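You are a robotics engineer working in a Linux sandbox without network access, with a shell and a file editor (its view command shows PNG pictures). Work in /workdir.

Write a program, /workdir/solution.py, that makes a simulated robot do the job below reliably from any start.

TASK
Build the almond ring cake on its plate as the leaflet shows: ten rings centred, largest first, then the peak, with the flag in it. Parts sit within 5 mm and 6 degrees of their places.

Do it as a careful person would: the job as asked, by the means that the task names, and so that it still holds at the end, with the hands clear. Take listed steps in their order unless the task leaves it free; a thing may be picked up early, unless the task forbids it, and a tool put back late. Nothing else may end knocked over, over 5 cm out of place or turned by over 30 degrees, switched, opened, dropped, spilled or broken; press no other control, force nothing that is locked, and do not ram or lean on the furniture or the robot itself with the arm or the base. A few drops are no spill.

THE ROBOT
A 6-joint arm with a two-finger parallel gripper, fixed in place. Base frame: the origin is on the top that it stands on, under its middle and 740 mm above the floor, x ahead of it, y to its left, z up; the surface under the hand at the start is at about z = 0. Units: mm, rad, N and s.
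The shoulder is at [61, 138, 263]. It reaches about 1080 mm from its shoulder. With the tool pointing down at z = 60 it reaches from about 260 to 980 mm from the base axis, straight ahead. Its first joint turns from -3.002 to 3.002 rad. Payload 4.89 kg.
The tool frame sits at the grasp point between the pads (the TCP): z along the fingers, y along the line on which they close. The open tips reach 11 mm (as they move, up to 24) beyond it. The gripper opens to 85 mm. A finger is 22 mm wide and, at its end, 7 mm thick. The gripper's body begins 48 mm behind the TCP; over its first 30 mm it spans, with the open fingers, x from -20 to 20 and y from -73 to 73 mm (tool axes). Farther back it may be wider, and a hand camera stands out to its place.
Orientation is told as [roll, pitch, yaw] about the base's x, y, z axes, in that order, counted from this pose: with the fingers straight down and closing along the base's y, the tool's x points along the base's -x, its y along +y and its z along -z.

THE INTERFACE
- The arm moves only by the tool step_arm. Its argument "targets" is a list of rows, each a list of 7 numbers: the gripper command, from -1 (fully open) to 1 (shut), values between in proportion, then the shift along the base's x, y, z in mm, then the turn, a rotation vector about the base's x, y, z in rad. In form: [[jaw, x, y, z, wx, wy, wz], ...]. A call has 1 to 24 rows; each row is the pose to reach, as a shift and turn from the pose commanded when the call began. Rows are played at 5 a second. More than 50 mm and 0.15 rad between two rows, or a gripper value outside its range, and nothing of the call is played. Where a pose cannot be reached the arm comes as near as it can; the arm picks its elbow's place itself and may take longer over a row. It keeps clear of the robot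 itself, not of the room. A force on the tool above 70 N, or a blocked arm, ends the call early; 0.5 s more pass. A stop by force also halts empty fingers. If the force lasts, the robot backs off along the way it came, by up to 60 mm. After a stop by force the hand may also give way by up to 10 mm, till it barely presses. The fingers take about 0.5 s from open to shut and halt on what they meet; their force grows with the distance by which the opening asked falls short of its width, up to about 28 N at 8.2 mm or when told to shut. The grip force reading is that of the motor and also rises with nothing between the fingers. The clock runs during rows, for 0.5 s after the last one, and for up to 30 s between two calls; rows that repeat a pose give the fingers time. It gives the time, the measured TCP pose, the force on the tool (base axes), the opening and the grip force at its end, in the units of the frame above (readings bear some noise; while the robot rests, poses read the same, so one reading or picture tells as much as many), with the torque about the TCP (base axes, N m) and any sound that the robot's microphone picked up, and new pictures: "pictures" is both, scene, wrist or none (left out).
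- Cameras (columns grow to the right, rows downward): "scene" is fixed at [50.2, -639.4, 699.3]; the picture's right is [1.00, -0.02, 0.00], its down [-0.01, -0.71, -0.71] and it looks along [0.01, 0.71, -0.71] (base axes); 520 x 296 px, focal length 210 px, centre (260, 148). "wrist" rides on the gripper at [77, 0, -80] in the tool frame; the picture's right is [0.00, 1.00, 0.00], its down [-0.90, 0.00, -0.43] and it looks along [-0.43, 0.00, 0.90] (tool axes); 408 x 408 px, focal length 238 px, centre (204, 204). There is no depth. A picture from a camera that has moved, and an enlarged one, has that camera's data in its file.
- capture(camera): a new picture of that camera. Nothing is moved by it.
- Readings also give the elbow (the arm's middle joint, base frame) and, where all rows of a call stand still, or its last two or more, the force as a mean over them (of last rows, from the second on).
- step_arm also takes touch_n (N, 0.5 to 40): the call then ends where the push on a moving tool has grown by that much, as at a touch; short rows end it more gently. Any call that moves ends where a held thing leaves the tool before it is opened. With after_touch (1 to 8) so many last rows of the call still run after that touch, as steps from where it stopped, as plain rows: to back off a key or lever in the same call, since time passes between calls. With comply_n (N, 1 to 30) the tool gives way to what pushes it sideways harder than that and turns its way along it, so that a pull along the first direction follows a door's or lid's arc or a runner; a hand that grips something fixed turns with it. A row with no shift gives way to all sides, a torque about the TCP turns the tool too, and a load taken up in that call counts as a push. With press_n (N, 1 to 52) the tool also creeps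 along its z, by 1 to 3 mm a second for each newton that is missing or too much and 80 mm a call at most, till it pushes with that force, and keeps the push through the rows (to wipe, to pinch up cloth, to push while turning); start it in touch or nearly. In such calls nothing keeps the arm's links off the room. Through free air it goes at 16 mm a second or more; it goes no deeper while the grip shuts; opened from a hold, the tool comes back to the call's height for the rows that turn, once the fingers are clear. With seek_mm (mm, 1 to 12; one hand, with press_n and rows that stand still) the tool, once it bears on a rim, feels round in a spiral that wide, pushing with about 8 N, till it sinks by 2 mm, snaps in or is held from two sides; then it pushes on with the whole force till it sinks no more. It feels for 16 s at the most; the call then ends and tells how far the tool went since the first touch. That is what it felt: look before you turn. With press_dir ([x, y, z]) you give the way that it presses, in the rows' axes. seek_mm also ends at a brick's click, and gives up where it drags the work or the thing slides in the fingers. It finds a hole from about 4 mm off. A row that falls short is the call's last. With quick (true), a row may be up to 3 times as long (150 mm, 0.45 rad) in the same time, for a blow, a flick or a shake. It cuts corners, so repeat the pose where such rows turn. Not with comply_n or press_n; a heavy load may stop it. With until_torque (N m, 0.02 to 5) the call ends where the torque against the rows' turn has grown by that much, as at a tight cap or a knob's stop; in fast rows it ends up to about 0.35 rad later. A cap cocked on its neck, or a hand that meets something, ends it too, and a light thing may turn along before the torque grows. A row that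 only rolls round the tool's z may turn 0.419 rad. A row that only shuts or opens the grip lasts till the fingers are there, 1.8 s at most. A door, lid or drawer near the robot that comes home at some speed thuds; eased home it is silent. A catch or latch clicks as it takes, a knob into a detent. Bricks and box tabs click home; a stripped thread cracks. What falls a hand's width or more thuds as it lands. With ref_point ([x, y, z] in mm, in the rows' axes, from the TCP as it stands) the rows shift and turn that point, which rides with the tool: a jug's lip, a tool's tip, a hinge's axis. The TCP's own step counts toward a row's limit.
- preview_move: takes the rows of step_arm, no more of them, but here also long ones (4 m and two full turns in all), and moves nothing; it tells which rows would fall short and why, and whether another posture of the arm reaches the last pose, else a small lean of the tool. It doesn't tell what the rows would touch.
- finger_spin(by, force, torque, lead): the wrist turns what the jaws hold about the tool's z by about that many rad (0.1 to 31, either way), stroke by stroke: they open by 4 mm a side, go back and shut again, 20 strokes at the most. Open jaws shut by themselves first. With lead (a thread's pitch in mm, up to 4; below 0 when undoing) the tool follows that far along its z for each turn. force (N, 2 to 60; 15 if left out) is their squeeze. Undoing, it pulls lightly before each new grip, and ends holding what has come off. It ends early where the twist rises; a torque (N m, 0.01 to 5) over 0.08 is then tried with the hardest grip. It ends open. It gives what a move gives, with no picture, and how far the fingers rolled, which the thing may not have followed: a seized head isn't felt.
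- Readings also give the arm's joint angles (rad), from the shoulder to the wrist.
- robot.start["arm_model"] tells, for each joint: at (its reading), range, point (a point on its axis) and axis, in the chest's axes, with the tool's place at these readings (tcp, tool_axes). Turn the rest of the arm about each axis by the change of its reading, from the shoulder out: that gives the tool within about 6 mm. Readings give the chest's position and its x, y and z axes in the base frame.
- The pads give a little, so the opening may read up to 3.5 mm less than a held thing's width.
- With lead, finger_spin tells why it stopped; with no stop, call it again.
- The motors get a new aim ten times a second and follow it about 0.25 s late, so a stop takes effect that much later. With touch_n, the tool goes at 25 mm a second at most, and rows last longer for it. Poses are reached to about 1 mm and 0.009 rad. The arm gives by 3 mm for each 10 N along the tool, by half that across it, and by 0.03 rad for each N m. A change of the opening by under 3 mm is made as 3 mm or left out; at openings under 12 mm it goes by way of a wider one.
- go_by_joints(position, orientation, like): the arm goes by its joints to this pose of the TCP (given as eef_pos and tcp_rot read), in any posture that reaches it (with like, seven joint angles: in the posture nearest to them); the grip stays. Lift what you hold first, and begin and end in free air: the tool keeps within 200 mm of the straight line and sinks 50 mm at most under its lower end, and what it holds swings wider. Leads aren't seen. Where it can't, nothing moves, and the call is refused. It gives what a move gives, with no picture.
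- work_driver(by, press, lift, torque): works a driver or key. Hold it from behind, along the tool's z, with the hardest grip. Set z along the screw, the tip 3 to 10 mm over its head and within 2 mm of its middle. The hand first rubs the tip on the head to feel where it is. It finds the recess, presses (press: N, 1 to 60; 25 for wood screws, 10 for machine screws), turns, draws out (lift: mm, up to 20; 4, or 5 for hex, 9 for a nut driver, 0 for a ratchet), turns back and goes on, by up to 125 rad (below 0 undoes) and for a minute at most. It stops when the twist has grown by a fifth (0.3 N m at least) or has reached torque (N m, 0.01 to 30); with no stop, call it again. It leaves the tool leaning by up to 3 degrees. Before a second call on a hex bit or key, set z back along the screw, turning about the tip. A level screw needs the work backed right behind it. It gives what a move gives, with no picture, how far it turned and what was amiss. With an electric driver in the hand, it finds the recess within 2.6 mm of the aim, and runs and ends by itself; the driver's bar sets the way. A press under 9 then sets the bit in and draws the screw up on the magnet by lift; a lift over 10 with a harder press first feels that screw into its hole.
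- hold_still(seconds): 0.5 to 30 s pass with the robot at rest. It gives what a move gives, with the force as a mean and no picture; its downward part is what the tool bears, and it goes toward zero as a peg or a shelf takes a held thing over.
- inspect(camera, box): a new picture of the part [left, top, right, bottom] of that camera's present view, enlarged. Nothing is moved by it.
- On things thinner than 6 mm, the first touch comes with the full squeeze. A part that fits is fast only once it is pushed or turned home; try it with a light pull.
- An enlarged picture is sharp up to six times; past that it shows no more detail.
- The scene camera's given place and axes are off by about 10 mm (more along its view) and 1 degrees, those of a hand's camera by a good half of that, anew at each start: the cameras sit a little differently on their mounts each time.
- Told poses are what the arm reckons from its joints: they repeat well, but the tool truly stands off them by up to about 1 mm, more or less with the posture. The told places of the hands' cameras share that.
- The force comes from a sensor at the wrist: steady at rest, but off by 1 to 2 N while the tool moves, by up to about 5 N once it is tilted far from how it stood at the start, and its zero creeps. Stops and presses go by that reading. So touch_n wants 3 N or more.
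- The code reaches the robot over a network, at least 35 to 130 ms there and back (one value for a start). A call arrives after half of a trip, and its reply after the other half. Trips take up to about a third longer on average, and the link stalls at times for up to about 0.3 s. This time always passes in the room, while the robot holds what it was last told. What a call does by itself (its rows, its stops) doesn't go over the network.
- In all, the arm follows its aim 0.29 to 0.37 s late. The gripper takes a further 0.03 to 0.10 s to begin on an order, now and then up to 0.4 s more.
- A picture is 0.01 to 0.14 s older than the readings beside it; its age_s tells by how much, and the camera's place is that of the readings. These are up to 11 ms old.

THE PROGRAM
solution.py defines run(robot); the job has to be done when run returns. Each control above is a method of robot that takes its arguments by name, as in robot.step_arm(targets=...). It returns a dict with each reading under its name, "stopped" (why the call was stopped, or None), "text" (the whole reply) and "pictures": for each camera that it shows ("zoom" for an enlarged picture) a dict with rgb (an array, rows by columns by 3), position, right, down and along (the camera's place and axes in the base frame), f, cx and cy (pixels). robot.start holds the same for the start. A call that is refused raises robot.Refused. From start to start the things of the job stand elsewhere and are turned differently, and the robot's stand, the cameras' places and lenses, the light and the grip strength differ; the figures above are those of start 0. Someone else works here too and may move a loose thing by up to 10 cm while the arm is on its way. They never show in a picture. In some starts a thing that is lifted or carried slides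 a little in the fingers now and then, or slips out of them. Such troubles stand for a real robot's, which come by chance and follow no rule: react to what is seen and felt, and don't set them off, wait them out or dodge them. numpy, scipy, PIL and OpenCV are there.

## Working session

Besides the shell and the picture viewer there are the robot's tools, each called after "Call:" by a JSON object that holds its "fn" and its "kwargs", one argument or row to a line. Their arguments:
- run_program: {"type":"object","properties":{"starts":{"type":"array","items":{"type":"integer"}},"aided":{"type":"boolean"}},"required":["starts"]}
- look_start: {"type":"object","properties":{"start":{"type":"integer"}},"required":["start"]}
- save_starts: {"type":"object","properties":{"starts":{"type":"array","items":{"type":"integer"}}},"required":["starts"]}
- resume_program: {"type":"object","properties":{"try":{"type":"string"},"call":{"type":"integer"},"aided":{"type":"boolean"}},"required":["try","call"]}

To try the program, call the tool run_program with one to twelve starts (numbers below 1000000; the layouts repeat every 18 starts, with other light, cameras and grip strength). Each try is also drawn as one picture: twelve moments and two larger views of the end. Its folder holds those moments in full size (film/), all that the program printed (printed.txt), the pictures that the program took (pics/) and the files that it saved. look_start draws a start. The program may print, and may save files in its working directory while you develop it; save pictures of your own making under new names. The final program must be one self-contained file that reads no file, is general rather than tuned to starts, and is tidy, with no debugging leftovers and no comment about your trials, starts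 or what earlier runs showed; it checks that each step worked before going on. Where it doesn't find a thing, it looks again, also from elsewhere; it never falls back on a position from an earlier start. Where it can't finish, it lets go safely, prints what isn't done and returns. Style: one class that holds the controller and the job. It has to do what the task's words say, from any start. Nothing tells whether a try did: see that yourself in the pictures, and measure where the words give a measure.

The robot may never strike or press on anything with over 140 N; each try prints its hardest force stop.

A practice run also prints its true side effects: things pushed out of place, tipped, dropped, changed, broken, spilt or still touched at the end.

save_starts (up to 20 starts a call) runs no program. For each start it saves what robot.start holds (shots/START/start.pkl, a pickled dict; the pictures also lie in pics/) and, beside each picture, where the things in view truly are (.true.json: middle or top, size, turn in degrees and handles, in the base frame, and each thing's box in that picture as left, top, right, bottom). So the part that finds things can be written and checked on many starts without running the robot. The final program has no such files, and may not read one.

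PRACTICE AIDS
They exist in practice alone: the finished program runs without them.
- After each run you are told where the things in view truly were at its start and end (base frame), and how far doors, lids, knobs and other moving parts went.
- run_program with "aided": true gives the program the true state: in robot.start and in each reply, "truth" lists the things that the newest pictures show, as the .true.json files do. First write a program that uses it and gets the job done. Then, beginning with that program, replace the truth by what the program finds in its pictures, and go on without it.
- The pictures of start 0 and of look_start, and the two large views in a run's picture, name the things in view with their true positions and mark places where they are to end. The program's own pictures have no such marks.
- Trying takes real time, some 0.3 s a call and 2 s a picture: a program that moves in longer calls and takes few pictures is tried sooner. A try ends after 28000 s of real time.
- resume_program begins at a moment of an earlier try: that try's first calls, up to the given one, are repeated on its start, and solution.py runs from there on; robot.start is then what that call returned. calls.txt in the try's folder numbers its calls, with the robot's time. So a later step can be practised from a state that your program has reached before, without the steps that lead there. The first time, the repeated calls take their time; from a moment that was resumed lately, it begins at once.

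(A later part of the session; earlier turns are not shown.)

```bash
cd /workdir && sed -n 985,1300p solution.py
```

```text
    def survey(self):
        """Finds leaflet and plate, calibrates the camera, makes room for the arm, finds the parts."""
        self.clear_hand()
        self.gauge_grip()
        views = []
        for swing in (0.0, 0.3, 0.6):
            views += self.overview(AHEAD, swing)
            leaflet = self.find_leaflet(views)
            if leaflet is not None:
                break
        else:
            raise LookupError("the leaflet is not to be seen")
        self.note_leaflet(leaflet)
        self.find_plate(views)
        well_measured = self.measure_plate(0.0) > 6
        self.recheck_leaflet(views, 0.0)
        self.leaflet_home = self.leaflet
        views = self.make_room() or views
        if not (well_measured or any(self.measure_plate(turn) for turn in (0.0, 0.3, -0.3))):
            raise LookupError("the pictures of the plate do not agree")
        self.take_stock(views + self.overview(TO_THE_RIGHT), self.parts)
        self.first_places = [part.pose[:3, 3].copy() for part in self.things()
                             if part.kind == "ring" and tilt_of(part.pose) < 0.1]

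    def find_plate(self, views):
        """Finds the plate roughly: in the views, else in new ones from elsewhere and from lower down."""
        for swing, height in ((0.0, None), (-0.2, 560), (0.0, 440), (0.25, 440)):
            if height is not None:
                views = self.overview(AHEAD + TO_THE_RIGHT, swing, height)
            fits = self.spot(self.plate, views, [PLATE_TOP])
            if fits and fits[0].share > LIKELY:
                self.plate.pose = pose((*fits[0].pose[:2, 3], PLATE_TOP))
                return
        raise LookupError("the plate is not to be seen")

    def measure_plate(self, turn):
        """Calibrates the camera on the plate; tells from how many views, or zero if they disagree."""
        views = self.look(*[(self.plate.pose[:3, 3] + (0, aside, 0), distance, yaw + turn, lean, side)
                            for aside, distance, yaw, lean, side in CALIBRATION])
        if self.calibrate(views) > SURE:
            return len(views)
        self.mount = np.eye(4)
        return 0

    def recheck_leaflet(self, views, slack):
        leaflet = self.find_leaflet(views)
        if leaflet is not None and np.linalg.norm((leaflet - self.leaflet)[:3, 3]) > slack:
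            self.note_leaflet(leaflet)

    def shift_leaflet(self, by):
        """Takes the leaflet by its top edge, moves it along itself just off the table, and looks."""
        edge = self.leaflet @ pose(LEAFLET_LENGTH * LEAFLET_SLOPE) @ spin(0, 0, -np.pi / 6)
        way, back = pose(by * self.leaflet[:3, 0]), pose((0, 0, -70))
        grips = np.array([edge @ spin(0, lean) @ spin(turn) @ TOOL_DOWN
                          for lean in (0, 0.2, -0.2, 0.4, -0.4, 0.6, -0.6) for turn in (0, np.pi)])
        grips = grips[np.min([self.clearance(hands @ back, 60) for hands in (grips, way @ grips)], 0) > 15]
        grips = grips[self.posture(grips).able & self.posture(way @ grips).able]
        if not len(grips):
            raise LookupError("the leaflet is in the arm's way and cannot be taken")
        grip = grips[abs(self.posture(grips[:2]).angles[:, 3]).argmin()]
        self.opening = 60.0
        self.travel(grip @ back)
        if not self.move(grip, 5.0, 4.0):
            self.set_opening(0, 4)
            self.move(pose(3 * UP) @ grip, 2.0)
            self.move(pose(3 * UP) @ way @ grip, 5.0, 6.0)
            self.move(pose(-3 * UP) @ self.hand, 1.5, 4.0)
            self.note_leaflet(pose((self.hand - grip)[:3, 3] * (1, 1, 0)) @ self.leaflet)
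            self.set_opening(60.0, 4)
        self.move(self.hand @ back, 12.0)
        self.opening = FULLY_OPEN
        views = self.overview(AHEAD)
        self.recheck_leaflet(views, 15.0)
        return views

    def make_room(self):
        """Moves the leaflet out of the shoulder's sweep; gives the pictures taken after that."""
        views = []
        for _ in range(3):
            if self.least_swing <= -np.pi:
                break
            views = self.shift_leaflet(min(range(-300, 301, 3), key=lambda by: (
                self.swing_limit(self.leaflet @ pose((by, 0, 0)), 12.0), abs(by))))
        return views

    def put_leaflet_back(self):
        for _ in range(3):
            by = local(self.leaflet, self.leaflet_home[:3, 3])[0]
            if abs(by) < 20:
                break
            self.shift_leaflet(by)

    # ------------------------------------------------------------------ keeping track of the parts

    def seat(self, part):
        """The point where a part belongs."""
        return self.plate.pose[:3, 3] + part.seat * UP

    def seated(self, part, slack, lean):
        off = part.pose[:3, 3] - self.seat(part)
        return np.hypot(off[0], off[1]) < slack and abs(off[2]) < 3.5 and tilt_of(part.pose) < lean

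    def planted(self):
        """Whether the flag's pin is in the peak."""
        tip = local(self.peak.pose, carry_over(self.flag.pose, PIN_END * UP))
        return np.hypot(tip[0], tip[1]) < 5 and 0 < tip[2] < 18 and tilt_of(self.flag.pose) < 0.35

    def on_plate(self, frame, beyond=0.0):
        return np.linalg.norm((frame - self.plate.pose)[:2, 3]) < PLATE_RADIUS + beyond

    def cake_top(self):
        return self.plate.pose[2, 3] + self.level * RING_HEIGHT

    def loose(self):
        return [part for part in self.parts[self.level:] if part is not self.held]

    def take_stock(self, views, parts):
        """Notes where the views show the parts; each place goes to the part that fits it best."""
        finds = [(fit, part) for part in parts for fit in self.spot(part, views) if fit.share > LIKELY]
        taken = []
        for fit, part in sorted(finds, key=lambda find: -find[0].share):
            rivals = [other for other in taken if other is part or self.flag not in (part, other)
                      and np.linalg.norm((other.pose - fit.pose)[:3, 3]) < 12]
            if not rivals:
                part.pose = fit.pose
                taken.append(part)

    def levels(self, part):
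        """The heights on which a part may lie."""
        heights = {BOARD_TOP, PLATE_TOP, max(round(part.pose[2, 3]), 0)}
        if self.on_plate(part.pose, 100):
            heights |= {round(self.cake_top()), round(self.cake_top() - RING_HEIGHT)}
        return sorted(heights)

    def search(self, part, views):
        """The best fit for a part: at its last place, else anywhere in the views, else leaning."""
        fits = [self.settle(part, views, part.pose, 5.0)]
        fits[0].share *= self.possible(part, fits[0].pose)
        if fits[0].share < CERTAIN and part is self.flag and self.on_plate(part.pose):
            perch = pose(carry_over(self.peak.pose, (PEAK_HEIGHT + BEAD_HALF) * UP))
            fits += [self.settle(part, views, perch @ spin(yaw, 0.06), 4.0)
                     for yaw in np.radians(range(0, 360, 10))]
        if not any(self.convincing(part, fit) for fit in fits):
            fits += self.spot(part, views, self.levels(part))
        best = max(fits, key=lambda fit: fit.share)
        if best.share > 0.25 and part is not self.flag and not self.convincing(part, best):
            starts = [righted(best.pose) @ pose(part.radius * tilt / 2 * UP, tilt * axis)
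                      for axis in spokes(6) for tilt in (0.25, 0.55)]
            fits = [self.fit(part, views, start, 8.0, ANYHOW) for start in starts]
            fits = [fit for fit in fits if fit.share > best.share + 0.1 and self.possible(part, fit.pose)]
            best = max([best] + fits, key=lambda fit: fit.share)
        return best

    def close_look(self, part, yaw):
        """Measures a part near its last known place; tells whether it is there."""
        for _ in range(3):
            target = carry_over(part.pose, 10 * UP)
            leans = ((0, 0.6), (0, 0), (0, -0.6)) if self.on_plate(part.pose) else ((0, 0.5), (0, 0))
            if part is self.flag and tilt_of(part.pose) < LYING:
                leans = ALL_SIDES
            views = self.look(*[(target, 150 + 1.5 * part.radius, yaw, *lean) for lean in leans])
            if len(views) < 2:
                return False
            found = self.search(part, views)
            if found.share < SURE:
                return False
            moved = np.linalg.norm((found.pose - part.pose)[:3, 3]) > 25
            part.pose = found.pose
            if not moved:
                if part is self.flag or not self.seated(part, 5.0, UPRIGHT):
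                    self.check_neighbours(part, views)
                return True
        return False

    def check_neighbours(self, part, views):
        """Brings up to date the places of the loose parts round a part, and of what bears the flag."""
        missing = []
        for other in self.loose() + [self.peak] * (self.parts[self.level] is self.flag):
            showing = [] if other is part or other.pose is None else self.showing(views, other.pose)
            if showing:
                found = self.settle(other, showing, other.pose, 6.0)
                if found.share > SURE and found.seen > 40:
                    other.pose = found.pose
                elif found.seen > 60 and other in self.loose():
                    missing.append(other)
        self.take_stock(views, missing)
        if part is self.flag and not self.on_plate(part.pose):
            self.find_holder(views)

    def locate(self, part):
        """Finds a part: where it was, else round that place, else anywhere on the work top."""
        for attempt, yaw in enumerate((0.0, 1.2, -1.2, 0.0, 0.6)):
            if attempt == 1 and part.pose is not None:
                views = self.look(*[(part.pose[:3, 3], 400, yaw, 0.0, side) for side in (0.4, -0.4)])
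                fits = self.spot(part, views, self.levels(part))
                if fits and fits[0].share > LIKELY:
                    part.pose = fits[0].pose
            elif attempt > 1 or part.pose is None:
                self.take_stock(self.overview(AHEAD + TO_THE_RIGHT, 0.2 * yaw), self.loose())
            if part.pose is not None and self.close_look(part, yaw):
                return
        raise LookupError(f"the {part.name} is not to be found")

    def inspect_cake(self):
        """Looks at the cake from all sides; goes back to the first part that is out of its place."""
        target = self.plate.pose[:3, 3] + self.level * RING_HEIGHT / 2 * UP
        views = self.look(*[(target, 300, 0.0, *lean) for lean in ALL_SIDES])
        plates = [fit for fit in self.spot(self.plate, views, [PLATE_TOP]) if fit.share > SURE]
        if not plates:
            raise RuntimeError("the plate is not to be seen")
        shift = (plates[0].pose - self.plate.pose)[:3, 3] * (1, 1, 0)
        for part in [self.plate] + self.parts[:self.level]:
            part.pose = pose(shift) @ part.pose
        slack = 4.6 if self.level == len(self.parts) else 3.9
        for level, part in reversed(list(enumerate(self.parts[:self.level]))):
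            on_top = level == self.level - 1
            if on_top:
                found = self.settle(part, views, part.pose, 6.0)
            else:
                found = self.fit(part, views, part.pose, 6.0, LEVEL)
            if found.share > (SURE if on_top else LIKELY):
                part.pose = found.pose
            if not self.seated(part, slack, 0.1) or (on_top and found.share < SURE):
                self.level = level
        self.cake_in_doubt = False

    def lying_on(self, part):
        """The loose part that has to come off this one first, or else the part itself."""
        body = carry_over(part.pose, part.body[:, :3])
        for other in self.loose():
            if other is not part and other.pose is not None:
                higher = carry_over(other.pose, other.body[:, :3])[:, 2].mean() > body[:, 2].mean() + 1
                touching = (part_distance(other, body) < part.body[:, 3] + 3).any()
                if higher and touching and part_distance(other, body + 10 * UP).min() < part.body[:, 3].max() - 5:
                    return self.lying_on(other)
        return part

    # ------------------------------------------------------------------ taking a part

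    def round_grips(self, part):
        """Large rings are taken by the wall, small ones and the peak across."""
        if part.radius >= 35:
            hole = np.sqrt((part.radius - RING_WALL) ** 2 - (FINGER_WIDTH / 2) ** 2)
            width, play = part.radius - hole, 14
            offsets = (part.radius - width / 2, width / 2 - part.radius)
        else:
            width, play, offsets = 2 * part.radius, 18, (0,)
        for yaw, offset, tilt in itertools.product(np.radians(range(0, 360, 15)), offsets, TILTS):
            frame = part.pose @ spin(yaw) @ pose((0, offset, 8))
            for depth in (5.5, 3.0):
                yield Record(hand=pinch(frame, tilt, width, depth), width=width,
                             opening=min(width + play, FULLY_OPEN), cost=3 * abs(tilt) + 5.5 - depth)

    def flag_grips(self, flag):
        """The flag is taken by its bead: across the pole if it lies, beside the cloth if it stands."""
        lying = tilt_of(flag.pose) > LYING
        along, width = flag.pose[:3, 2 if lying else 0], 2 * BEAD_RADIUS
        shifts = (0, -5, 5, -9) if lying else (0,)
        for turn, skew, tilt, play, shift in itertools.product((0, np.pi), (0, 0.15, -0.15), TILTS,
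                                                               (14, 8), shifts):
            if abs(shift) * abs(tilt) < 3.7 and (shift <= 0 or abs(tilt) > 0.3):      # off the cloth
                frame = pose(flag.pose[:3, 3] + shift * along) @ spin(np.arctan2(along[1], along[0]))
                hand = pinch(frame @ spin(turn + skew), tilt, width, 4.8)
                cloth_hides_pin = not lying and hand[:3, 0] @ along > 0
                yield Record(hand=hand, width=width, opening=width + play,
                             cost=3 * abs(tilt) + 6 * abs(skew) + 0.1 * (14 - play) + 0.3 * abs(shift)
                             + 0.5 * cloth_hides_pin)

    def makeshift_grips(self, flag):
        """A lying flag whose bead is hemmed in is taken by the pin or end to end, to be laid aside."""
        ends = carry_over(flag.pose, [PIN_END * UP, POLE_END * UP])
        heading = np.arctan2(flag.pose[1, 2], flag.pose[0, 2])
        pin = pose(carry_over(flag.pose, (PIN_END + 6.5) * UP))
        middle = pose((*ends.mean(0)[:2], ends[:, 2].min()))
        for turn in (heading, heading + np.pi):
            for tilt in TILTS:
                hand = pinch(pin @ spin(turn), tilt, 2 * POLE_RADIUS, 2.5)
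                x, _, z = local(hand, flag.pose[:3, 3])
                if np.hypot(max(abs(x) - FINGER_WIDTH / 2, 0), max(z - tip_reach(0), 0)) > BEAD_HALF + 1.5:
                    yield Record(hand=hand, width=2 * POLE_RADIUS, opening=18.0, cost=3 + 3 * abs(tilt))
            for shift, depth in itertools.product((0, -6, 6), (4.0, 1.5)):
                hand = pinch(middle @ spin(turn + np.pi / 2) @ pose((shift, 0, 0)), 0.0, POLE_END - PIN_END, depth)
                yield Record(hand=hand, width=POLE_END - PIN_END, opening=POLE_END - PIN_END + 10,
                             cost=7 + 0.1 * abs(shift) - 0.5 * depth)

    def choose_grip(self, part):
        """The grip with the most room for fingers and arm, and from which the part can be seated."""
        grips = list(self.flag_grips(part) if part is self.flag else self.round_grips(part))
        if part is self.flag and tilt_of(part.pose) > LYING:
            grips += self.makeshift_grips(part)
        hands = np.array([grip.hand for grip in grips])
        wide = max(grip.opening for grip in grips)
        arm_room = np.minimum(self.clearance(hands, wide, at_work=True),
                              self.clearance(pose(HOVER * UP) @ hands, wide, at_work=True))
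        twists = self.posture(hands).angles[:, 3]
        floor = min((carry_over(part.pose, part.body[:, :3])[:, 2] - part.body[:, 3]).min(), BOARD_TOP)
        snags, choices = np.vstack([self.holder, self.snags]), []
        for grip, room, twist in zip(grips, arm_room, twists):
            if room < 4:
                continue
            fingers = finger_balls(grip.opening)
            centres = carry_over(grip.hand, fingers[:, :3])
            way = centres + np.array([0, 6, 12, 19, 26])[:, None, None] * UP
            gap = (self.distance_from_things(way, but=part) - fingers[:, 3]).min()
            if gap > -1 and (centres[:, 2] - fingers[:, 3]).min() > floor:
                gaps = np.linalg.norm(way[..., None, :] - snags[:, :3], axis=-1) - snags[:, 3] - fingers[:, 3:]
                gap = gaps.min(initial=gap)
                grip.hold = np.linalg.inv(grip.hand) @ part.pose
                grip.cost += (0.15 * abs(twist) + 3 * max(1 - gap / 10, 0) ** 2 + 2 * max(2 - gap, 0)
                              + 2 * max(1 - room / 45, 0) ** 2)
                choices.append(grip)
        if not choices:
            raise RuntimeError(f"there is no room to grip the {part.name}")
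        choices = sorted(choices, key=lambda grip: grip.cost)
        direct = (grip for grip in choices if grip.cost < choices[0].cost + 4 and self.can_seat(part, grip.hold))
```

```bash
cd /workdir && sed -n 1300,1600p solution.py
```

```text
        direct = (grip for grip in choices if grip.cost < choices[0].cost + 4 and self.can_seat(part, grip.hold))
        return next(direct, choices[0]) if part is self.flag is self.parts[self.level] else choices[0]

    def can_seat(self, part, hold):
        """Whether a part, held so, can be set in its place; the flag with the camera above the peak."""
        if part is self.flag and (end_to_end(hold) or headroom(hold) > 9.5 or local(hold, CAMERA_AT)[2] < 0):
            return False
        return self.setting(pose(self.seat(part)), hold) is not None

    def pick(self, part):
        grip = self.choose_grip(part)
        self.opening = grip.opening
        self.travel(pose(HOVER * UP) @ grip.hand)
        if part is not self.flag or tilt_of(part.pose) > LYING:
            found = self.fit(part, [self.snap()], part.pose, 6.0, LEVEL)
            moved = np.linalg.norm((found.pose - part.pose)[:3, 3]) > 3
            if found.seen > 40 and (found.share < LIKELY or moved):
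                raise RuntimeError(f"the {part.name} has moved")
        if self.lower(grip.hand) > 2.0:
            tips = grid((-8, 0, 8), np.array([-1, 1]) * (self.opening / 2 + 3.5), [tip_reach(self.opening)])
            self.snags = np.vstack([self.snags, balls(carry_over(self.hand, tips), 1.0)])
            raise RuntimeError(f"something is in the way of the fingers at the {part.name}")
        self.squeeze(part, grip.width)
        if not self.holding() or self.reading["opening"] > grip.width + 4:
            self.set_opening(grip.opening)
            raise RuntimeError(f"the fingers missed the {part.name}")
        self.held, self.hold, self.misses_with_hold = part, grip.hold, 0
        self.hold[:3, 3] += local(self.hand, grip.hand[:3, 3]) * (1, 0, 1)
        if part is self.flag and not end_to_end(self.hold):     # the pads turn the pole between them
            pole = self.hold[:3, 2]
            self.hold[:3, :3] = (pose(turn=np.cross(pole, unit(pole * (1, 0, 1)))) @ self.hold)[:3, :3]

    def gauge_grip(self):
        """Shuts the empty fingers, whose full force tells roughly how hard they squeeze soft things."""
        self.set_opening(0)
        self.firmness = max(self.reading["gripper_force"] / 6.5, 2.0)
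        self.set_opening(FULLY_OPEN)

    def squeeze(self, part, width):
        """Closes the fingers so that they hold a part steadily and leave no dent in it.

        The fingers make no small steps, so they open a little before a new try.
        """
        wall = part is not self.flag and width < 2 * RING_WALL
        narrowest = width - (part.radius / 43 if wall else 4.3)
        self.set_opening(narrowest - FIRM / self.firmness)
        for _ in range(2):
            if self.reading["gripper_force"] <= WEAK:
                closer = min(self.opening - 1, self.reading["opening"] - 1.3 * FIRM / self.firmness)
                self.set_opening(self.reading["opening"] + 4)
                self.set_opening(closer)
        force, short = self.reading["gripper_force"], self.reading["opening"] - self.opening
        if part is not self.flag and force > WEAK:
            self.firmness = (self.firmness + 2 * np.clip(force / max(short, 1), 2, 6)) / 3

    def lift(self):
        """Lifts the part just taken; one that lies under the plate's rim is drawn out first."""
        body = carry_over(self.hand @ self.hold, self.held.body[:, :3]) - self.plate.pose[:3, 3]
        under = (PLATE_RADIUS + self.held.body[:, 3] - np.hypot(body[:, 0], body[:, 1]))[body[:, 2] < -3]
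        if under.max(initial=-99) > -2:
            outward = unit(body.mean(0) * (1, 1, 0))
            self.move(pose(outward * (under.max() + 5) + 2 * UP) @ self.hand, 4.0, 2 * TOUCH)
        self.rise(LIFT)

    def lower(self, goal):
        """Goes down to a pose, the last of the way slowly; tells how far above it a touch stops the tool."""
        near = pose(min(8.0, (self.hand - goal)[2, 3]) * UP) @ goal
        touched = self.play(self.line(self.hand, near, 5.0) + self.line(near, goal, 3.0), TOUCH)
        return (self.hand - goal)[2, 3] if touched else 0.0

    # ------------------------------------------------------------------ setting a part down

    def measure_hold(self):
        """Notes how the held part sits in the fingers; gives the view, or None if it tells nothing."""
        part, view = self.held, self.snap()
        part.pose = start = view.hand @ self.hold
        if part is self.flag and edge_on(local(start, self.camera(view)[:3, 3]), 0.25):
            return None
        doubt = PINCHED_FLAG if part is self.flag else PINCHED_CAKE
        found = self.fit(part, [view], start, 3.0, doubt)
        if found.share < CERTAIN:
            pinch_point = view.hand @ pose((tip_reach(view.opening) - 5) * UP)
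            starts = [pinch_point @ pose((x, 0, z), (0, turn, 0)) @ np.linalg.inv(pinch_point) @ start
                      for x, z, turn in itertools.product((-5, 0, 5), (0, 5), (-0.2, 0, 0.2))]
            found = max([found] + [self.fit(part, [view], each, 5.0, doubt) for each in starts],
                        key=lambda fit: fit.share)
        slides = carry_over(found.pose, part.body[:, :3]) - carry_over(start, part.body[:, :3])
        if found.share > SURE and np.linalg.norm(slides, axis=1).mean() > (0.5 if part is self.flag else 1.8):
            part.pose, self.hold = found.pose, np.linalg.inv(view.hand) @ found.pose
        return view

    def setting(self, target, hold):
        """The best tool pose that sets a part, held so, on target, turned anyhow about the upright."""
        hands = np.array([pose(target[:3, 3]) @ spin(yaw) @ pose(-target[:3, 3]) @ target @ np.linalg.inv(hold)
                          for yaw in np.radians(range(0, 360, 10))])
        back = hands @ pose((0, 0, -HOVER))
        room = np.min([self.clearance(each, at_work=True) for each in (hands, back, pose(HOVER * UP) @ hands)], 0)
        angles = self.posture(hands).angles
        cost = (0.15 * abs(angles - self.posture(self.hand[None]).angles).sum(1) + 0.15 * abs(angles[:, 3])
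                + abs(angles[:, 2]) + 4 * np.maximum(1 - room / 70, 0) ** 2)
        return hands[np.where(room > 8, cost, np.inf).argmin()] if room.max() > 8 else None

    def bring(self, target, height):
        """Carries the held part over a target; gives the tool pose that sets it there."""
        goal = self.setting(target, self.hold)
        if goal is None:
            raise RuntimeError(f"the {self.held.name} cannot be set down as it is held")
        self.travel(pose(height * UP) @ goal)
        return goal

    def go_beside_plate(self):
        """Holds the part next to the plate, where the camera sees it against the work top."""
        middle, around = (self.hand @ self.hold)[:3, 3], spokes(24)
        shifts = (self.plate.pose[:3, 3] + around * (PLATE_RADIUS + self.held.radius + 12) - middle) * (1, 1, 0)
        hands = np.array([pose(shift) @ self.hand for shift in shifts])
        cost = np.linalg.norm(shifts, axis=1) + 40 * (around @ self.hand[:3, 0])
        if self.on_plate(pose(middle), self.held.radius) or cost.min() > 60:
            for hand in hands[np.argsort(cost)[:10]]:
                way = self.route(self.hand, hand) if self.clearance([hand])[0] > 5 else None
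                if way is not None:
                    self.play(way)
                    return

    def set_down(self, way, gap):
        """Follows a way that ends a gap over the held part's place and lets go, unless it meets something."""
        part = self.held
        if self.play(way, TOUCH, let_go=True):
            if (self.hand - way[-1])[2, 3] > 6:
                self.cake_in_doubt |= self.on_plate(self.hand @ self.hold)
                raise RuntimeError(f"the {part.name} met something above its place")
            self.play([pose(1.5 * UP) @ self.hand], let_go=True)
        part.pose = pose(-gap * UP) @ part.pose
        if part is self.flag:
            self.move(self.hand @ pose((0, 0, -HOVER)), 8.0)
        else:
            self.rise(HOVER)

    def drop_in_place(self, goal):
        """Lets the held part go just above where a tool pose would set it, so that nothing is pressed."""
        self.set_down(self.line(self.hand, pose(LET_GO * UP) @ goal, 5.0), LET_GO)

    def put_on_cake(self):
        """Brings the held part over its seat, checks that neither has moved, and sets it there."""
        part = self.held
        self.misses_with_hold += 1
        self.go_beside_plate()
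        before = self.measure_hold()
        goal = self.bring(pose(self.seat(part)), APPROACH + 8 * (part is self.flag))
        view = self.snap()
        if before is not None and self.has_slid(before, view):
            raise RuntimeError(f"the {part.name} has slid in the fingers")
        plate = self.fit(self.plate, [view], self.plate.pose, 5.0, LEVEL)
        if plate.seen > 40 and (plate.share < LIKELY or np.linalg.norm((plate.pose - self.plate.pose)[:2, 3]) > 3):
            self.cake_in_doubt = True
            raise RuntimeError("the plate has moved")
        if part is not self.flag:
            self.drop_in_place(goal)
        elif self.find_mouth(view):
            self.plant_flag()
        else:
            self.cake_in_doubt = True
            raise RuntimeError("the hole in the peak is not to be seen")

    def plant_flag(self):
        """Sets the held flag upright in the peak, and draws the peak to the middle with the pin.

        The hole is wider than the pin, and the cloth's weight tips the flag unless it is let go
        without a drop, with the pin against the side of the hole that is away from the cloth.
        """
        now = self.hand @ self.hold
        perch = carry_over(self.peak.pose, (PEAK_HEIGHT + BEAD_HALF) * UP)
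        resting = now[2, 3] - 4 * tilt_of(now) - 0.3        # a leaning bead stands on its rim
        height = min(resting, perch[2] + headroom(self.hold))
        middle, cloth = np.append(self.plate.pose[:2, 3], height), righted(now)[:3, 0]
        places = [(*perch[:2], max(now[2, 3], height + 1.2)), (*perch[:2], height + 1.2),
                  middle + 1.5 * cloth + 1.2 * UP, middle - 1.2 * cloth + 1.2 * UP, middle - 1.4 * cloth]
        corners = [self.hand] + [pose(place - now[:3, 3]) @ righted(now) @ np.linalg.inv(self.hold)
                                 for place in places]
        way = [hand for a, b in zip(corners[:-1], corners[1:]) for hand in self.line(a, b, 1.3) + [b]]
        self.set_down(way, height - perch[2])

    def free_place(self, part):
        """A spot on the work top with room for a part; by choice one where a ring has lain."""
        places = np.array([(a + b) / 2 for a, b in itertools.combinations_with_replacement(self.first_places, 2)])
        between = np.array([a is not b for a, b in itertools.combinations_with_replacement(self.first_places, 2)])
        room = self.distance_from_things(places + 8 * UP) - part.radius
        for other in self.things():
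            room = np.minimum(room, np.linalg.norm((places - other.pose[:3, 3])[:, :2], axis=1)
                              - other.radius - part.radius)
        reach = np.linalg.norm((places - self.arm.base)[:, :2], axis=1)
        way = np.linalg.norm(places - self.hand[:3, 3], axis=1)
        return places[np.argmax(np.minimum(room, 40) - 20 * between - way / 30 - abs(reach - 600) / 15)]

    def put_aside(self):
        """Lays the held part on a free spot; the flag as flat as the hand can turn it."""
        part, attitudes = self.held, [np.eye(4)]
        if part is self.flag:
            self.measure_hold()
            attitudes = [spin(0, lean) @ TOOL_DOWN @ self.hold for lean in np.linspace(-0.8, 0.8, 17)]
            for attitude in attitudes:
                attitude[:3, 3] = 0
                attitude[2, 3] = (part.body[:, 3] - carry_over(attitude, part.body[:, :3])[:, 2]).max()
        place = pose(self.free_place(part))
        attitudes.sort(key=lambda each: abs(each[2, 2]) + 0.3 * abs(each[2, 0]))
        targets = [place @ attitude for attitude in attitudes]
        target = next((each for each in targets if self.setting(each, self.hold) is not None), targets[0])
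        target = self.bring(target, APPROACH) @ self.hold
        self.measure_hold()
        self.drop_in_place(target @ np.linalg.inv(self.hold))

    def let_go_by_feel(self):
        """Lowers the hand till it touches something, and opens it."""
        self.held = None
        self.move(pose((BOARD_TOP + FULLY_OPEN / 3 - self.hand[2, 3]) * UP) @ self.hand, 5.0, TOUCH)
        self.set_opening(self.reading["opening"] + 12)

    def clear_hand(self):
        self.rise(max(SAFE_HEIGHT - self.hand[2, 3], 1), 30)

    # ------------------------------------------------------------------ the job

    def in_place(self, part):
        """Whether a part sits well; after some tries, whether it sits well enough."""
        slack, lean = (3.8, UPRIGHT) if self.tries < 8 else (4.4, 0.09)
        return self.seated(part, slack, lean) and (part is not self.flag or self.seated(self.peak, slack, 0.1))

    def advance(self):
        """Counts the next part if it is in its place, else does the next step towards that."""
        part = self.parts[self.level]
        self.tries += 1
        if self.held is None:
            self.opening = FULLY_OPEN
            self.locate(part)
            if self.in_place(part) and not self.cake_in_doubt:
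                self.level, self.tries = self.level + 1, 0
                return
            planted = part is self.flag and self.planted()
            on_plate = self.on_plate(part.pose)
            if self.cake_in_doubt and (planted or self.seated(part, 5.0, UPRIGHT) or not on_plate):
                self.inspect_cake()
                return
            self.cake_in_doubt |= on_plate and not planted
            self.pick(self.lying_on(part))
            if planted:
                self.plant_flag()
                return
            self.lift()
        if (self.held is part and not self.cake_in_doubt and self.misses_with_hold < 4
                and self.can_seat(part, self.hold)):
            self.put_on_cake()
        else:
            self.put_aside()

    def build(self):
        for _ in range(120):
            try:
                if self.level < len(self.parts):
                    self.advance()
                    continue
                self.inspect_cake()
                if self.level == len(self.parts):
                    return
            except RuntimeError as trouble:
                print(f"Trying again: {trouble}.")
                with contextlib.suppress(RuntimeError):
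                    self.rise(LIFT)
            if self.tries > 20:
                break
        raise LookupError("it will not stay in its place")

    def attempt(self, step):
        try:
            step()
        except Exception as trouble:
            print(f"Stopped: {trouble}.")
            return False
        return True

    def work(self):
        """Does the job, or as much of it as can be done, and leaves the hand empty and clear."""
        if self.attempt(self.survey):
            self.attempt(self.build)
        for release in (self.put_aside, self.let_go_by_feel):
            if self.held is not None:
                self.attempt(release)
        self.attempt(self.clear_hand)
        if self.leaflet_home is not None and not self.attempt(self.put_leaflet_back):
            print("Not done: the leaflet is not back in its place.")
        self.attempt(self.clear_hand)
        if self.level < len(self.parts):
            print("Not done: " + ", ".join(part.name for part in self.parts[self.level:]) + ".")


def run(robot):
    CakeBuilder(robot).work()
```

```bash
cd /workdir && cat > dev/mk.sh <<'EOF'
#!/bin/bash
# mk.sh [final | RUN CALL]
cd /workdir
cat src/a_head.py > solution.py; printf '\n\n' >> solution.py; cat src/b_arm.py >> solution.py; printf '\n' >> solution.py; cat src/c_eye.py src/d_job.py >> solution.py
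python - <<'PY'
import re
s = open('solution.py').read()
s = re.sub(r'\n{4,}', '\n\n\n', s)
s = re.sub(r'\n\n\n(    )', r'\n\n\1', s)
open('solution.py', 'w').write(s)
PY
[ "$1" = final ] || cat dev/log.py >> solution.py
if [ -n "$2" ]; then python dev/state.py $1 $2 >> solution.py; fi
python -c "import ast;ast.parse(open('solution.py').read())"
EOF
dev/mk.sh final && python - <<'EOF'
import ast, re, collections
s=open('/workdir/solution.py').read()
t=ast.parse(s)
names=collections.Counter(re.findall(r'[A-Za-z_]\w*', s))
defs=[]
for n in ast.walk(t):
    if isinstance(n,(ast.FunctionDef,ast.ClassDef)): defs.append(n.name)
    if isinstance(n,ast.Name) and isinstance(n.ctx,ast.Store): defs.append(n.id)
    if isinstance(n,ast.Attribute) and isinstance(n.ctx,ast.Store): defs.append(n.attr)
    if isinstance(n,ast.alias): defs.append(n.asname or n.name)
print('once only:',[d for d in set(defs) if names[d]<2])
# unused locals
for f in ast.walk(t):
    if isinstance(f,ast.FunctionDef):
        st={n.id for n in ast.walk(f) if isinstance(n,ast.Name) and isinstance(n.ctx,ast.Store)}|{a.arg for a in f.args.args}
        ld={n.id for n in ast.walk(f) if isinstance(n,ast.Name) and isinstance(n.ctx,ast.Load)}
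        u=[x for x in st-ld if x not in('_','self')]
        if u: print(f.name,u)
print(len(s.splitlines()), max(map(len,s.splitlines())))
print(re.findall(r'open\(|truth|pickle|imwrite|\.save', s))
EOF
cp solution.py dev/final_v2.py; md5sum solution.py
```

```text
once only: ['run', '__init__']
1590 115
[]
bcdca7bdba6b0277984036a7d290a366  solution.py
```

Call:
{"fn": "run_program", "kwargs": {
  "starts": [1008,1009,1010,1011,1012,1013,1014,1015,1016,1017],
  "aided": false
}}

```text
start 1008: the program ran to its end; ended at 714 s after 338 calls; force stops 0; side effects: none; picture: runs/069_start1008/film.png
truly, at the start (base frame, mm): footed cake plate middle [650.0, -73.0, 15.0], turned 145.0 degrees; almond ring middle [408.0, -377.0, 16.0], turned -41.0 degrees; almond ring middle [942.0, 152.0, 16.0], turned 44.0 degrees; almond ring middle [241.0, -252.0, 16.0], turned 47.0 degrees; almond ring middle [555.0, -283.0, 16.0], turned -117.0 degrees; almond ring middle [822.0, 18.0, 16.0], turned 44.0 degrees; almond ring middle [810.0, 315.0, 16.0], turned 44.0 degrees; almond ring middle [774.0, 173.0, 16.0], turned 44.0 degrees; almond ring middle [398.0, -191.0, 16.0], turned -77.0 degrees; almond ring middle [329.0, -85.0, 16.0], turned -51.0 degrees; almond ring middle [725.0, 81.0, 16.0], turned 44.0 degrees; almond peak middle [840.0, 222.0, 21.0], turned -151.0 degrees; cake flag middle [677.0, 128.0, 12.0], turned -127.0 degrees; ring cake leaflet middle [414.0, 235.0, 133.0], turned 37.0 degrees; right cooling board middle [816.0, 165.0, 14.0], turned 44.0 degrees
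truly, at the end (base frame, mm): footed cake plate middle [650.0, -73.0, 15.0], turned 145.0 degrees; almond ring middle [650.0, -72.0, 38.0], turned -21.0 degrees; almond ring middle [650.0, -71.0, 54.0], turned 35.0 degrees; almond ring middle [650.0, -72.0, 70.0], turned 87.0 degrees; almond ring middle [648.0, -71.0, 86.0], turned -90.0 degrees; almond ring middle [650.0, -71.0, 102.0], turned 34.0 degrees; almond ring middle [649.0, -71.0, 118.0], turned 13.0 degrees; almond ring middle [650.0, -72.0, 134.0], turned 24.0 degrees; almond ring middle [650.0, -71.0, 150.0], turned -68.0 degrees; almond ring middle [649.0, -71.0, 166.0], turned -32.0 degrees; almond ring middle [651.0, -72.0, 182.0], turned 35.0 degrees; almond peak middle [649.0, -72.0, 203.0], turned -171.0 degrees; cake flag middle [636.0, -77.0, 229.0], turned -161.0 degrees

start 1009: the program ran to its end; ended at 876 s after 414 calls; force stops 0; side effects: none; picture: runs/069_start1009/film.png
truly, at the start (base frame, mm): footed cake plate middle [625.0, -34.0, 15.0], turned -135.0 degrees; almond ring middle [367.0, -423.0, 15.0], turned -46.0 degrees; almond ring middle [945.0, 103.0, 16.0], turned 62.0 degrees; almond ring middle [286.0, -230.0, 16.0], turned 45.0 degrees; almond ring middle [593.0, -240.0, 16.0], turned -52.0 degrees; almond ring middle [825.0, 19.0, 16.0], turned 45.0 degrees; almond ring middle [808.0, 316.0, 16.0], turned 45.0 degrees; almond ring middle [774.0, 173.0, 16.0], turned 45.0 degrees; almond ring middle [433.0, -168.0, 16.0], turned 12.0 degrees; almond ring middle [390.0, -53.0, 16.0], turned -100.0 degrees; almond ring middle [715.0, 108.0, 16.0], turned 163.0 degrees; almond peak middle [711.0, 251.0, 21.0], turned 45.0 degrees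; cake flag middle [667.0, 145.0, 12.0], turned 116.0 degrees; ring cake leaflet middle [413.0, 227.0, 133.0], turned 51.0 degrees
truly, at the end (base frame, mm): footed cake plate middle [625.0, -34.0, 15.0], turned -135.0 degrees; almond ring middle [623.0, -36.0, 38.0], turned 6.0 degrees; almond ring middle [625.0, -33.0, 54.0], turned -17.0 degrees; almond ring middle [625.0, -34.0, 70.0], turned 97.0 degrees; almond ring middle [624.0, -34.0, 86.0], turned -33.0 degrees; almond ring middle [625.0, -33.0, 102.0], turned 34.0 degrees; almond ring middle [625.0, -33.0, 118.0], turned 25.0 degrees; almond ring middle [625.0, -33.0, 134.0], turned 25.0 degrees; almond ring middle [625.0, -34.0, 150.0], turned 33.0 degrees; almond ring middle [625.0, -34.0, 166.0], turned -80.0 degrees; almond ring middle [626.0, -33.0, 182.0], turned 155.0 degrees; almond peak middle [625.0, -33.0, 203.0], turned 24.0 degrees; cake flag middle [612.0, -38.0, 229.0], turned -160.0 degrees; ring cake leaflet middle [411.0, 230.0, 133.0], turned 50.0 degrees
Trying again: the 140 mm ring slipped out of the fingers.
Trying again: the 130 mm ring slipped out of the fingers.
Trying again: the 120 mm ring has moved.
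Trying again: the 120 mm ring slipped out of the fingers.
Trying again: the 100 mm ring has slid in the fingers.
Trying again: the 60 mm ring has slid in the fingers.

start 1010: the program ran to its end; ended at 800 s after 382 calls; force stops 0; side effects: none; picture: runs/069_start1010/film.png
truly, at the start (base frame, mm): footed cake plate middle [600.0, 50.0, 15.0], turned 126.0 degrees; almond ring middle [403.0, -399.0, 14.0], turned 118.0 degrees; almond ring middle [972.0, 196.0, 16.0], turned 44.0 degrees; almond ring middle [322.0, -194.0, 16.0], turned 45.0 degrees; almond ring middle [583.0, -208.0, 16.0], turned 45.0 degrees; almond ring middle [883.0, 77.0, 16.0], turned -141.0 degrees; almond ring middle [872.0, 333.0, 16.0], turned -125.0 degrees; almond ring middle [816.0, 175.0, 16.0], turned -134.0 degrees; almond ring middle [467.0, -148.0, 16.0], turned 45.0 degrees; almond ring middle [424.0, -65.0, 16.0], turned 30.0 degrees; almond ring middle [754.0, 125.0, 16.0], turned 44.0 degrees; almond peak middle [780.0, 272.0, 21.0], turned -39.0 degrees; cake flag middle [1002.0, 303.0, 7.0], turned 107.0 degrees; ring cake leaflet middle [410.0, 208.0, 133.0], turned 42.0 degrees; right cooling board middle [846.0, 209.0, 14.0], turned 44.0 degrees; left cooling board middle [449.0, -201.0, 4.0], turned 45.0 degrees
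truly, at the end (base frame, mm): footed cake plate middle [600.0, 50.0, 15.0], turned 126.0 degrees; almond ring middle [600.0, 50.0, 38.0], turned 168.0 degrees; almond ring middle [601.0, 50.0, 54.0], turned -37.0 degrees; almond ring middle [602.0, 50.0, 70.0], turned 66.0 degrees; almond ring middle [602.0, 50.0, 86.0], turned 67.0 degrees; almond ring middle [601.0, 50.0, 102.0], turned -151.0 degrees; almond ring middle [601.0, 50.0, 118.0], turned -145.0 degrees; almond ring middle [602.0, 50.0, 134.0], turned -145.0 degrees; almond ring middle [601.0, 49.0, 150.0], turned 75.0 degrees; almond ring middle [600.0, 50.0, 166.0], turned 50.0 degrees; almond ring middle [601.0, 49.0, 182.0], turned 46.0 degrees; almond peak middle [602.0, 50.0, 203.0], turned -59.0 degrees; cake flag middle [590.0, 42.0, 229.0], turned -147.0 degrees; ring cake leaflet middle [412.0, 205.0, 133.0], turned 42.0 degrees
Trying again: something is in the way of the fingers at the flag.

start 1011: the program ran to its end; ended at 817 s after 387 calls; force stops 0; side effects: none; picture: runs/069_start1011/film.png
truly, at the start (base frame, mm): footed cake plate middle [557.0, 7.0, 15.0], turned 39.0 degrees; almond ring middle [368.0, -384.0, 16.0], turned 92.0 degrees; almond ring middle [935.0, 194.0, 16.0], turned -161.0 degrees; almond ring middle [185.0, -277.0, 14.0], turned -61.0 degrees; almond ring middle [541.0, -278.0, 16.0], turned -80.0 degrees; almond ring middle [834.0, 33.0, 16.0], turned -107.0 degrees; almond ring middle [827.0, 307.0, 16.0], turned 40.0 degrees; almond ring middle [780.0, 168.0, 16.0], turned 40.0 degrees; almond ring middle [408.0, -188.0, 16.0], turned 45.0 degrees; almond ring middle [362.0, -70.0, 16.0], turned 59.0 degrees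; almond ring middle [720.0, 102.0, 16.0], turned 50.0 degrees; almond peak middle [696.0, 202.0, 21.0], turned -54.0 degrees; cake flag middle [699.0, 121.0, 22.0], turned -14.0 degrees; ring cake leaflet middle [385.0, 199.0, 133.0], turned 50.0 degrees; left cooling board middle [391.0, -241.0, 4.0], turned 45.0 degrees
truly, at the end (base frame, mm): footed cake plate middle [557.0, 7.0, 15.0], turned 39.0 degrees; almond ring middle [557.0, 6.0, 38.0], turned 142.0 degrees; almond ring middle [557.0, 7.0, 54.0], turned 119.0 degrees; almond ring middle [557.0, 5.0, 70.0], turned -30.0 degrees; almond ring middle [557.0, 6.0, 86.0], turned -57.0 degrees; almond ring middle [558.0, 6.0, 102.0], turned -108.0 degrees; almond ring middle [557.0, 7.0, 118.0], turned 19.0 degrees; almond ring middle [557.0, 6.0, 134.0], turned 30.0 degrees; almond ring middle [558.0, 7.0, 150.0], turned 66.0 degrees; almond ring middle [557.0, 6.0, 166.0], turned 89.0 degrees; almond ring middle [556.0, 6.0, 182.0], turned 41.0 degrees; almond peak middle [557.0, 7.0, 203.0], turned -65.0 degrees; cake flag middle [548.0, -3.0, 229.0], turned -129.0 degrees; ring cake leaflet middle [386.0, 198.0, 133.0], turned 47.0 degrees
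Trying again: the 110 mm ring slipped out of the fingers.

start 1012: the program ran to its end; ended at 793 s after 366 calls; force stops 0; side effects: none; picture: runs/069_start1012/film.png
truly, at the start (base frame, mm): footed cake plate middle [563.0, 4.0, 15.0], turned 45.0 degrees; almond ring middle [424.0, -357.0, 16.0], turned 45.0 degrees; almond ring middle [967.0, 174.0, 16.0], turned -115.0 degrees; almond ring middle [205.0, -268.0, 14.0], turned 175.0 degrees; almond ring middle [595.0, -251.0, 16.0], turned -97.0 degrees; almond ring middle [833.0, 36.0, 16.0], turned -71.0 degrees; almond ring middle [785.0, 333.0, 16.0], turned 33.0 degrees; almond ring middle [774.0, 174.0, 16.0], turned 45.0 degrees; almond ring middle [467.0, -138.0, 16.0], turned -50.0 degrees; almond ring middle [342.0, -124.0, 16.0], turned -84.0 degrees; almond ring middle [727.0, 81.0, 16.0], turned 45.0 degrees; almond peak middle [720.0, 246.0, 21.0], turned 141.0 degrees; cake flag middle [693.0, 140.0, 12.0], turned 127.0 degrees; ring cake leaflet middle [361.0, 177.0, 133.0], turned 50.0 degrees; left cooling board middle [414.0, -237.0, 4.0], turned 45.0 degrees
truly, at the end (base frame, mm): footed cake plate middle [563.0, 4.0, 15.0], turned 45.0 degrees; almond ring middle [564.0, 5.0, 38.0], turned 85.0 degrees; almond ring middle [563.0, 6.0, 54.0], turned -113.0 degrees; almond ring middle [563.0, 6.0, 70.0], turned -156.0 degrees; almond ring middle [564.0, 5.0, 86.0], turned -77.0 degrees; almond ring middle [565.0, 5.0, 102.0], turned -81.0 degrees; almond ring middle [564.0, 5.0, 118.0], turned 14.0 degrees; almond ring middle [563.0, 5.0, 134.0], turned 35.0 degrees; almond ring middle [564.0, 5.0, 150.0], turned -28.0 degrees; almond ring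 middle [564.0, 4.0, 166.0], turned -53.0 degrees; almond ring middle [564.0, 5.0, 182.0], turned 35.0 degrees; almond peak middle [564.0, 4.0, 203.0], turned 122.0 degrees; cake flag middle [559.0, -9.0, 229.0], turned -109.0 degrees; ring cake leaflet middle [361.0, 176.0, 133.0], turned 50.0 degrees
Trying again: the 140 mm ring has slid in the fingers.

start 1013: the program ran to its end; ended at 822 s after 392 calls; force stops 0; side effects: none; picture: runs/069_start1013/film.png
truly, at the start (base frame, mm): footed cake plate middle [557.0, 18.0, 15.0], turned 40.0 degrees; almond ring middle [370.0, -410.0, 16.0], turned 25.0 degrees; almond ring middle [976.0, 129.0, 16.0], turned 166.0 degrees; almond ring middle [212.0, -265.0, 15.0], turned 163.0 degrees; almond ring middle [577.0, -248.0, 16.0], turned -149.0 degrees; almond ring middle [825.0, 19.0, 16.0], turned 45.0 degrees; almond ring middle [855.0, 276.0, 16.0], turned -146.0 degrees; almond ring middle [774.0, 173.0, 16.0], turned 45.0 degrees; almond ring middle [468.0, -147.0, 16.0], turned -108.0 degrees; almond ring middle [345.0, -123.0, 16.0], turned -150.0 degrees; almond ring middle [727.0, 81.0, 16.0], turned 45.0 degrees; almond peak middle [728.0, 240.0, 21.0], turned -91.0 degrees; cake flag middle [690.0, 117.0, 12.0], turned -69.0 degrees; ring cake leaflet middle [387.0, 208.0, 133.0], turned 41.0 degrees; left cooling board middle [408.0, -229.0, 4.0], turned 45.0 degrees; right cooling board middle [817.0, 166.0, 14.0], turned 45.0 degrees
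truly, at the end (base frame, mm): footed cake plate middle [557.0, 18.0, 15.0], turned 40.0 degrees; almond ring middle [556.0, 18.0, 38.0], turned 75.0 degrees; almond ring middle [556.0, 18.0, 54.0], turned 166.0 degrees; almond ring middle [557.0, 19.0, 70.0], turned -127.0 degrees; almond ring middle [556.0, 18.0, 86.0], turned -128.0 degrees; almond ring middle [557.0, 18.0, 102.0], turned 45.0 degrees; almond ring middle [557.0, 19.0, 118.0], turned -163.0 degrees; almond ring middle [557.0, 18.0, 134.0], turned 36.0 degrees; almond ring middle [556.0, 18.0, 150.0], turned -47.0 degrees; almond ring middle [557.0, 18.0, 166.0], turned -120.0 degrees; almond ring middle [557.0, 19.0, 182.0], turned 45.0 degrees; almond peak middle [557.0, 18.0, 203.0], turned -111.0 degrees; cake flag middle [544.0, 12.0, 229.0], turned -154.0 degrees; ring cake leaflet middle [384.0, 205.0, 133.0], turned 40.0 degrees
Trying again: the 90 mm ring has slid in the fingers.
Trying again: the 70 mm ring slipped out of the fingers.

start 1014: the program ran to its end; ended at 805 s after 383 calls; force stops 0; side effects: none; picture: runs/069_start1014/film.png
truly, at the start (base frame, mm): footed cake plate middle [600.0, -86.0, 15.0], turned 46.0 degrees; almond ring middle [366.0, -439.0, 16.0], turned -81.0 degrees; almond ring middle [931.0, 90.0, 16.0], turned 24.0 degrees; almond ring middle [246.0, -261.0, 16.0], turned 41.0 degrees; almond ring middle [532.0, -335.0, 16.0], turned -8.0 degrees; almond ring middle [790.0, -16.0, 16.0], turned 45.0 degrees; almond ring middle [834.0, 211.0, 16.0], turned -147.0 degrees; almond ring middle [739.0, 138.0, 16.0], turned 45.0 degrees; almond ring middle [462.0, -195.0, 16.0], turned -147.0 degrees; almond ring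 middle [390.0, -115.0, 16.0], turned -102.0 degrees; almond ring middle [692.0, 45.0, 16.0], turned 45.0 degrees; almond peak middle [675.0, 216.0, 21.0], turned 45.0 degrees; cake flag middle [631.0, 114.0, 12.0], turned -91.0 degrees; ring cake leaflet middle [376.0, 169.0, 133.0], turned 45.0 degrees; right cooling board middle [781.0, 131.0, 14.0], turned 45.0 degrees
truly, at the end (base frame, mm): footed cake plate middle [600.0, -86.0, 15.0], turned 46.0 degrees; almond ring middle [601.0, -86.0, 38.0], turned -41.0 degrees; almond ring middle [601.0, -86.0, 54.0], turned -46.0 degrees; almond ring middle [601.0, -87.0, 70.0], turned 63.0 degrees; almond ring middle [601.0, -86.0, 86.0], turned 14.0 degrees; almond ring middle [601.0, -86.0, 102.0], turned 36.0 degrees; almond ring middle [601.0, -86.0, 118.0], turned -168.0 degrees; almond ring middle [601.0, -87.0, 134.0], turned 24.0 degrees; almond ring middle [601.0, -86.0, 150.0], turned -127.0 degrees; almond ring middle [600.0, -85.0, 166.0], turned -83.0 degrees; almond ring middle [601.0, -86.0, 182.0], turned 25.0 degrees; almond peak middle [603.0, -86.0, 203.0], turned 26.0 degrees; cake flag middle [589.0, -89.0, 229.0], turned -165.0 degrees; ring cake leaflet middle [378.0, 164.0, 133.0], turned 45.0 degrees
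Trying again: the 110 mm ring slipped out of the fingers.
Trying again: the fingers missed the 70 mm ring.

start 1015: the program ran to its end; ended at 796 s after 371 calls; force stops 0; side effects: none; picture: runs/069_start1015/film.png
truly, at the start (base frame, mm): footed cake plate middle [558.0, 10.0, 15.0], turned 40.0 degrees; almond ring middle [441.0, -380.0, 16.0], turned -161.0 degrees; almond ring middle [942.0, 111.0, 16.0], turned -144.0 degrees; almond ring middle [224.0, -282.0, 15.0], turned -167.0 degrees; almond ring middle [598.0, -245.0, 16.0], turned 79.0 degrees; almond ring middle [833.0, 19.0, 16.0], turned 48.0 degrees; almond ring middle [803.0, 315.0, 16.0], turned 48.0 degrees; almond ring middle [757.0, 182.0, 16.0], turned -129.0 degrees; almond ring middle [470.0, -176.0, 16.0], turned -134.0 degrees; almond ring middle [351.0, -77.0, 16.0], turned 126.0 degrees; almond ring middle [732.0, 76.0, 16.0], turned 48.0 degrees; almond peak middle [708.0, 246.0, 21.0], turned 48.0 degrees; cake flag middle [682.0, 154.0, 12.0], turned -43.0 degrees; ring cake leaflet middle [360.0, 174.0, 133.0], turned 44.0 degrees; right cooling board middle [818.0, 166.0, 14.0], turned 48.0 degrees
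truly, at the end (base frame, mm): footed cake plate middle [558.0, 10.0, 15.0], turned 40.0 degrees; almond ring middle [558.0, 10.0, 38.0], turned -130.0 degrees; almond ring middle [558.0, 11.0, 54.0], turned -143.0 degrees; almond ring middle [558.0, 10.0, 70.0], turned -110.0 degrees; almond ring middle [558.0, 10.0, 86.0], turned 100.0 degrees; almond ring middle [558.0, 11.0, 102.0], turned 47.0 degrees; almond ring middle [557.0, 11.0, 118.0], turned 27.0 degrees; almond ring middle [557.0, 11.0, 134.0], turned -138.0 degrees; almond ring middle [558.0, 10.0, 150.0], turned -102.0 degrees; almond ring middle [558.0, 10.0, 166.0], turned 157.0 degrees; almond ring middle [558.0, 11.0, 182.0], turned 46.0 degrees; almond peak middle [558.0, 11.0, 203.0], turned 27.0 degrees; cake flag middle [546.0, 3.0, 229.0], turned -148.0 degrees; ring cake leaflet middle [359.0, 174.0, 133.0], turned 45.0 degrees

start 1016: the program ran to its end; ended at 737 s after 354 calls; force stops 0; side effects: none; picture: runs/069_start1016/film.png
truly, at the start (base frame, mm): footed cake plate middle [566.0, 14.0, 15.0], turned 45.0 degrees; almond ring middle [392.0, -420.0, 16.0], turned 156.0 degrees; almond ring middle [924.0, 150.0, 16.0], turned 50.0 degrees; almond ring middle [205.0, -274.0, 14.0], turned 145.0 degrees; almond ring middle [577.0, -275.0, 16.0], turned -165.0 degrees; almond ring middle [853.0, 7.0, 16.0], turned 152.0 degrees; almond ring middle [805.0, 313.0, 16.0], turned 49.0 degrees; almond ring middle [783.0, 168.0, 16.0], turned 49.0 degrees; almond ring middle [446.0, -176.0, 16.0], turned 158.0 degrees; almond ring middle [419.0, -48.0, 16.0], turned -54.0 degrees; almond ring middle [708.0, 122.0, 16.0], turned 154.0 degrees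; almond peak middle [713.0, 241.0, 21.0], turned 49.0 degrees; cake flag middle [888.0, 274.0, 12.0], turned -138.0 degrees; ring cake leaflet middle [421.0, 236.0, 133.0], turned 44.0 degrees; right cooling board middle [826.0, 164.0, 14.0], turned 49.0 degrees
truly, at the end (base frame, mm): footed cake plate middle [566.0, 14.0, 15.0], turned 45.0 degrees; almond ring middle [565.0, 13.0, 38.0], turned -173.0 degrees; almond ring middle [565.0, 14.0, 54.0], turned -10.0 degrees; almond ring middle [566.0, 14.0, 70.0], turned 175.0 degrees; almond ring middle [566.0, 13.0, 86.0], turned -147.0 degrees; almond ring middle [565.0, 13.0, 102.0], turned 153.0 degrees; almond ring middle [566.0, 13.0, 118.0], turned 29.0 degrees; almond ring middle [566.0, 13.0, 134.0], turned 40.0 degrees; almond ring middle [565.0, 14.0, 150.0], turned 180.0 degrees; almond ring middle [565.0, 14.0, 166.0], turned -35.0 degrees; almond ring middle [564.0, 12.0, 182.0], turned 137.0 degrees; almond peak middle [566.0, 14.0, 203.0], turned 15.0 degrees; cake flag middle [557.0, 4.0, 229.0], turned -131.0 degrees; ring cake leaflet middle [436.0, 245.0, 133.0], turned 44.0 degrees
Trying again: the 110 mm ring slipped out of the fingers.
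Trying again: the peak has slid in the fingers.

start 1017: the program ran to its end; ended at 829 s after 389 calls; force stops 0; side effects: none; picture: runs/069_start1017/film.png
truly, at the start (base frame, mm): footed cake plate middle [569.0, 11.0, 15.0], turned 48.0 degrees; almond ring middle [395.0, -438.0, 14.0], turned -122.0 degrees; almond ring middle [974.0, 154.0, 16.0], turned 122.0 degrees; almond ring middle [302.0, -221.0, 16.0], turned 136.0 degrees; almond ring middle [583.0, -263.0, 16.0], turned 22.0 degrees; almond ring middle [848.0, 26.0, 16.0], turned 49.0 degrees; almond ring middle [807.0, 304.0, 16.0], turned -132.0 degrees; almond ring middle [786.0, 176.0, 16.0], turned 49.0 degrees; almond ring middle [472.0, -191.0, 16.0], turned -46.0 degrees; almond ring middle [378.0, -87.0, 16.0], turned 116.0 degrees; almond ring middle [745.0, 81.0, 16.0], turned 49.0 degrees; almond peak middle [869.0, 248.0, 21.0], turned 150.0 degrees; cake flag middle [647.0, 168.0, 12.0], turned -68.0 degrees; ring cake leaflet middle [411.0, 219.0, 133.0], turned 53.0 degrees; left cooling board middle [414.0, -237.0, 4.0], turned 45.0 degrees
truly, at the end (base frame, mm): footed cake plate middle [569.0, 11.0, 15.0], turned 48.0 degrees; almond ring middle [569.0, 11.0, 38.0], turned -72.0 degrees; almond ring middle [569.0, 11.0, 54.0], turned 32.0 degrees; almond ring middle [568.0, 11.0, 70.0], turned 155.0 degrees; almond ring middle [569.0, 10.0, 86.0], turned 42.0 degrees; almond ring middle [568.0, 11.0, 102.0], turned 50.0 degrees; almond ring middle [569.0, 10.0, 118.0], turned -152.0 degrees; almond ring middle [569.0, 11.0, 134.0], turned 39.0 degrees; almond ring middle [569.0, 10.0, 150.0], turned -26.0 degrees; almond ring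 middle [569.0, 11.0, 166.0], turned 158.0 degrees; almond ring middle [569.0, 12.0, 182.0], turned 36.0 degrees; almond peak middle [569.0, 12.0, 203.0], turned 130.0 degrees; cake flag middle [558.0, 3.0, 229.0], turned -143.0 degrees; ring cake leaflet middle [407.0, 220.0, 133.0], turned 52.0 degrees
Trying again: the fingers missed the 60 mm ring.
```

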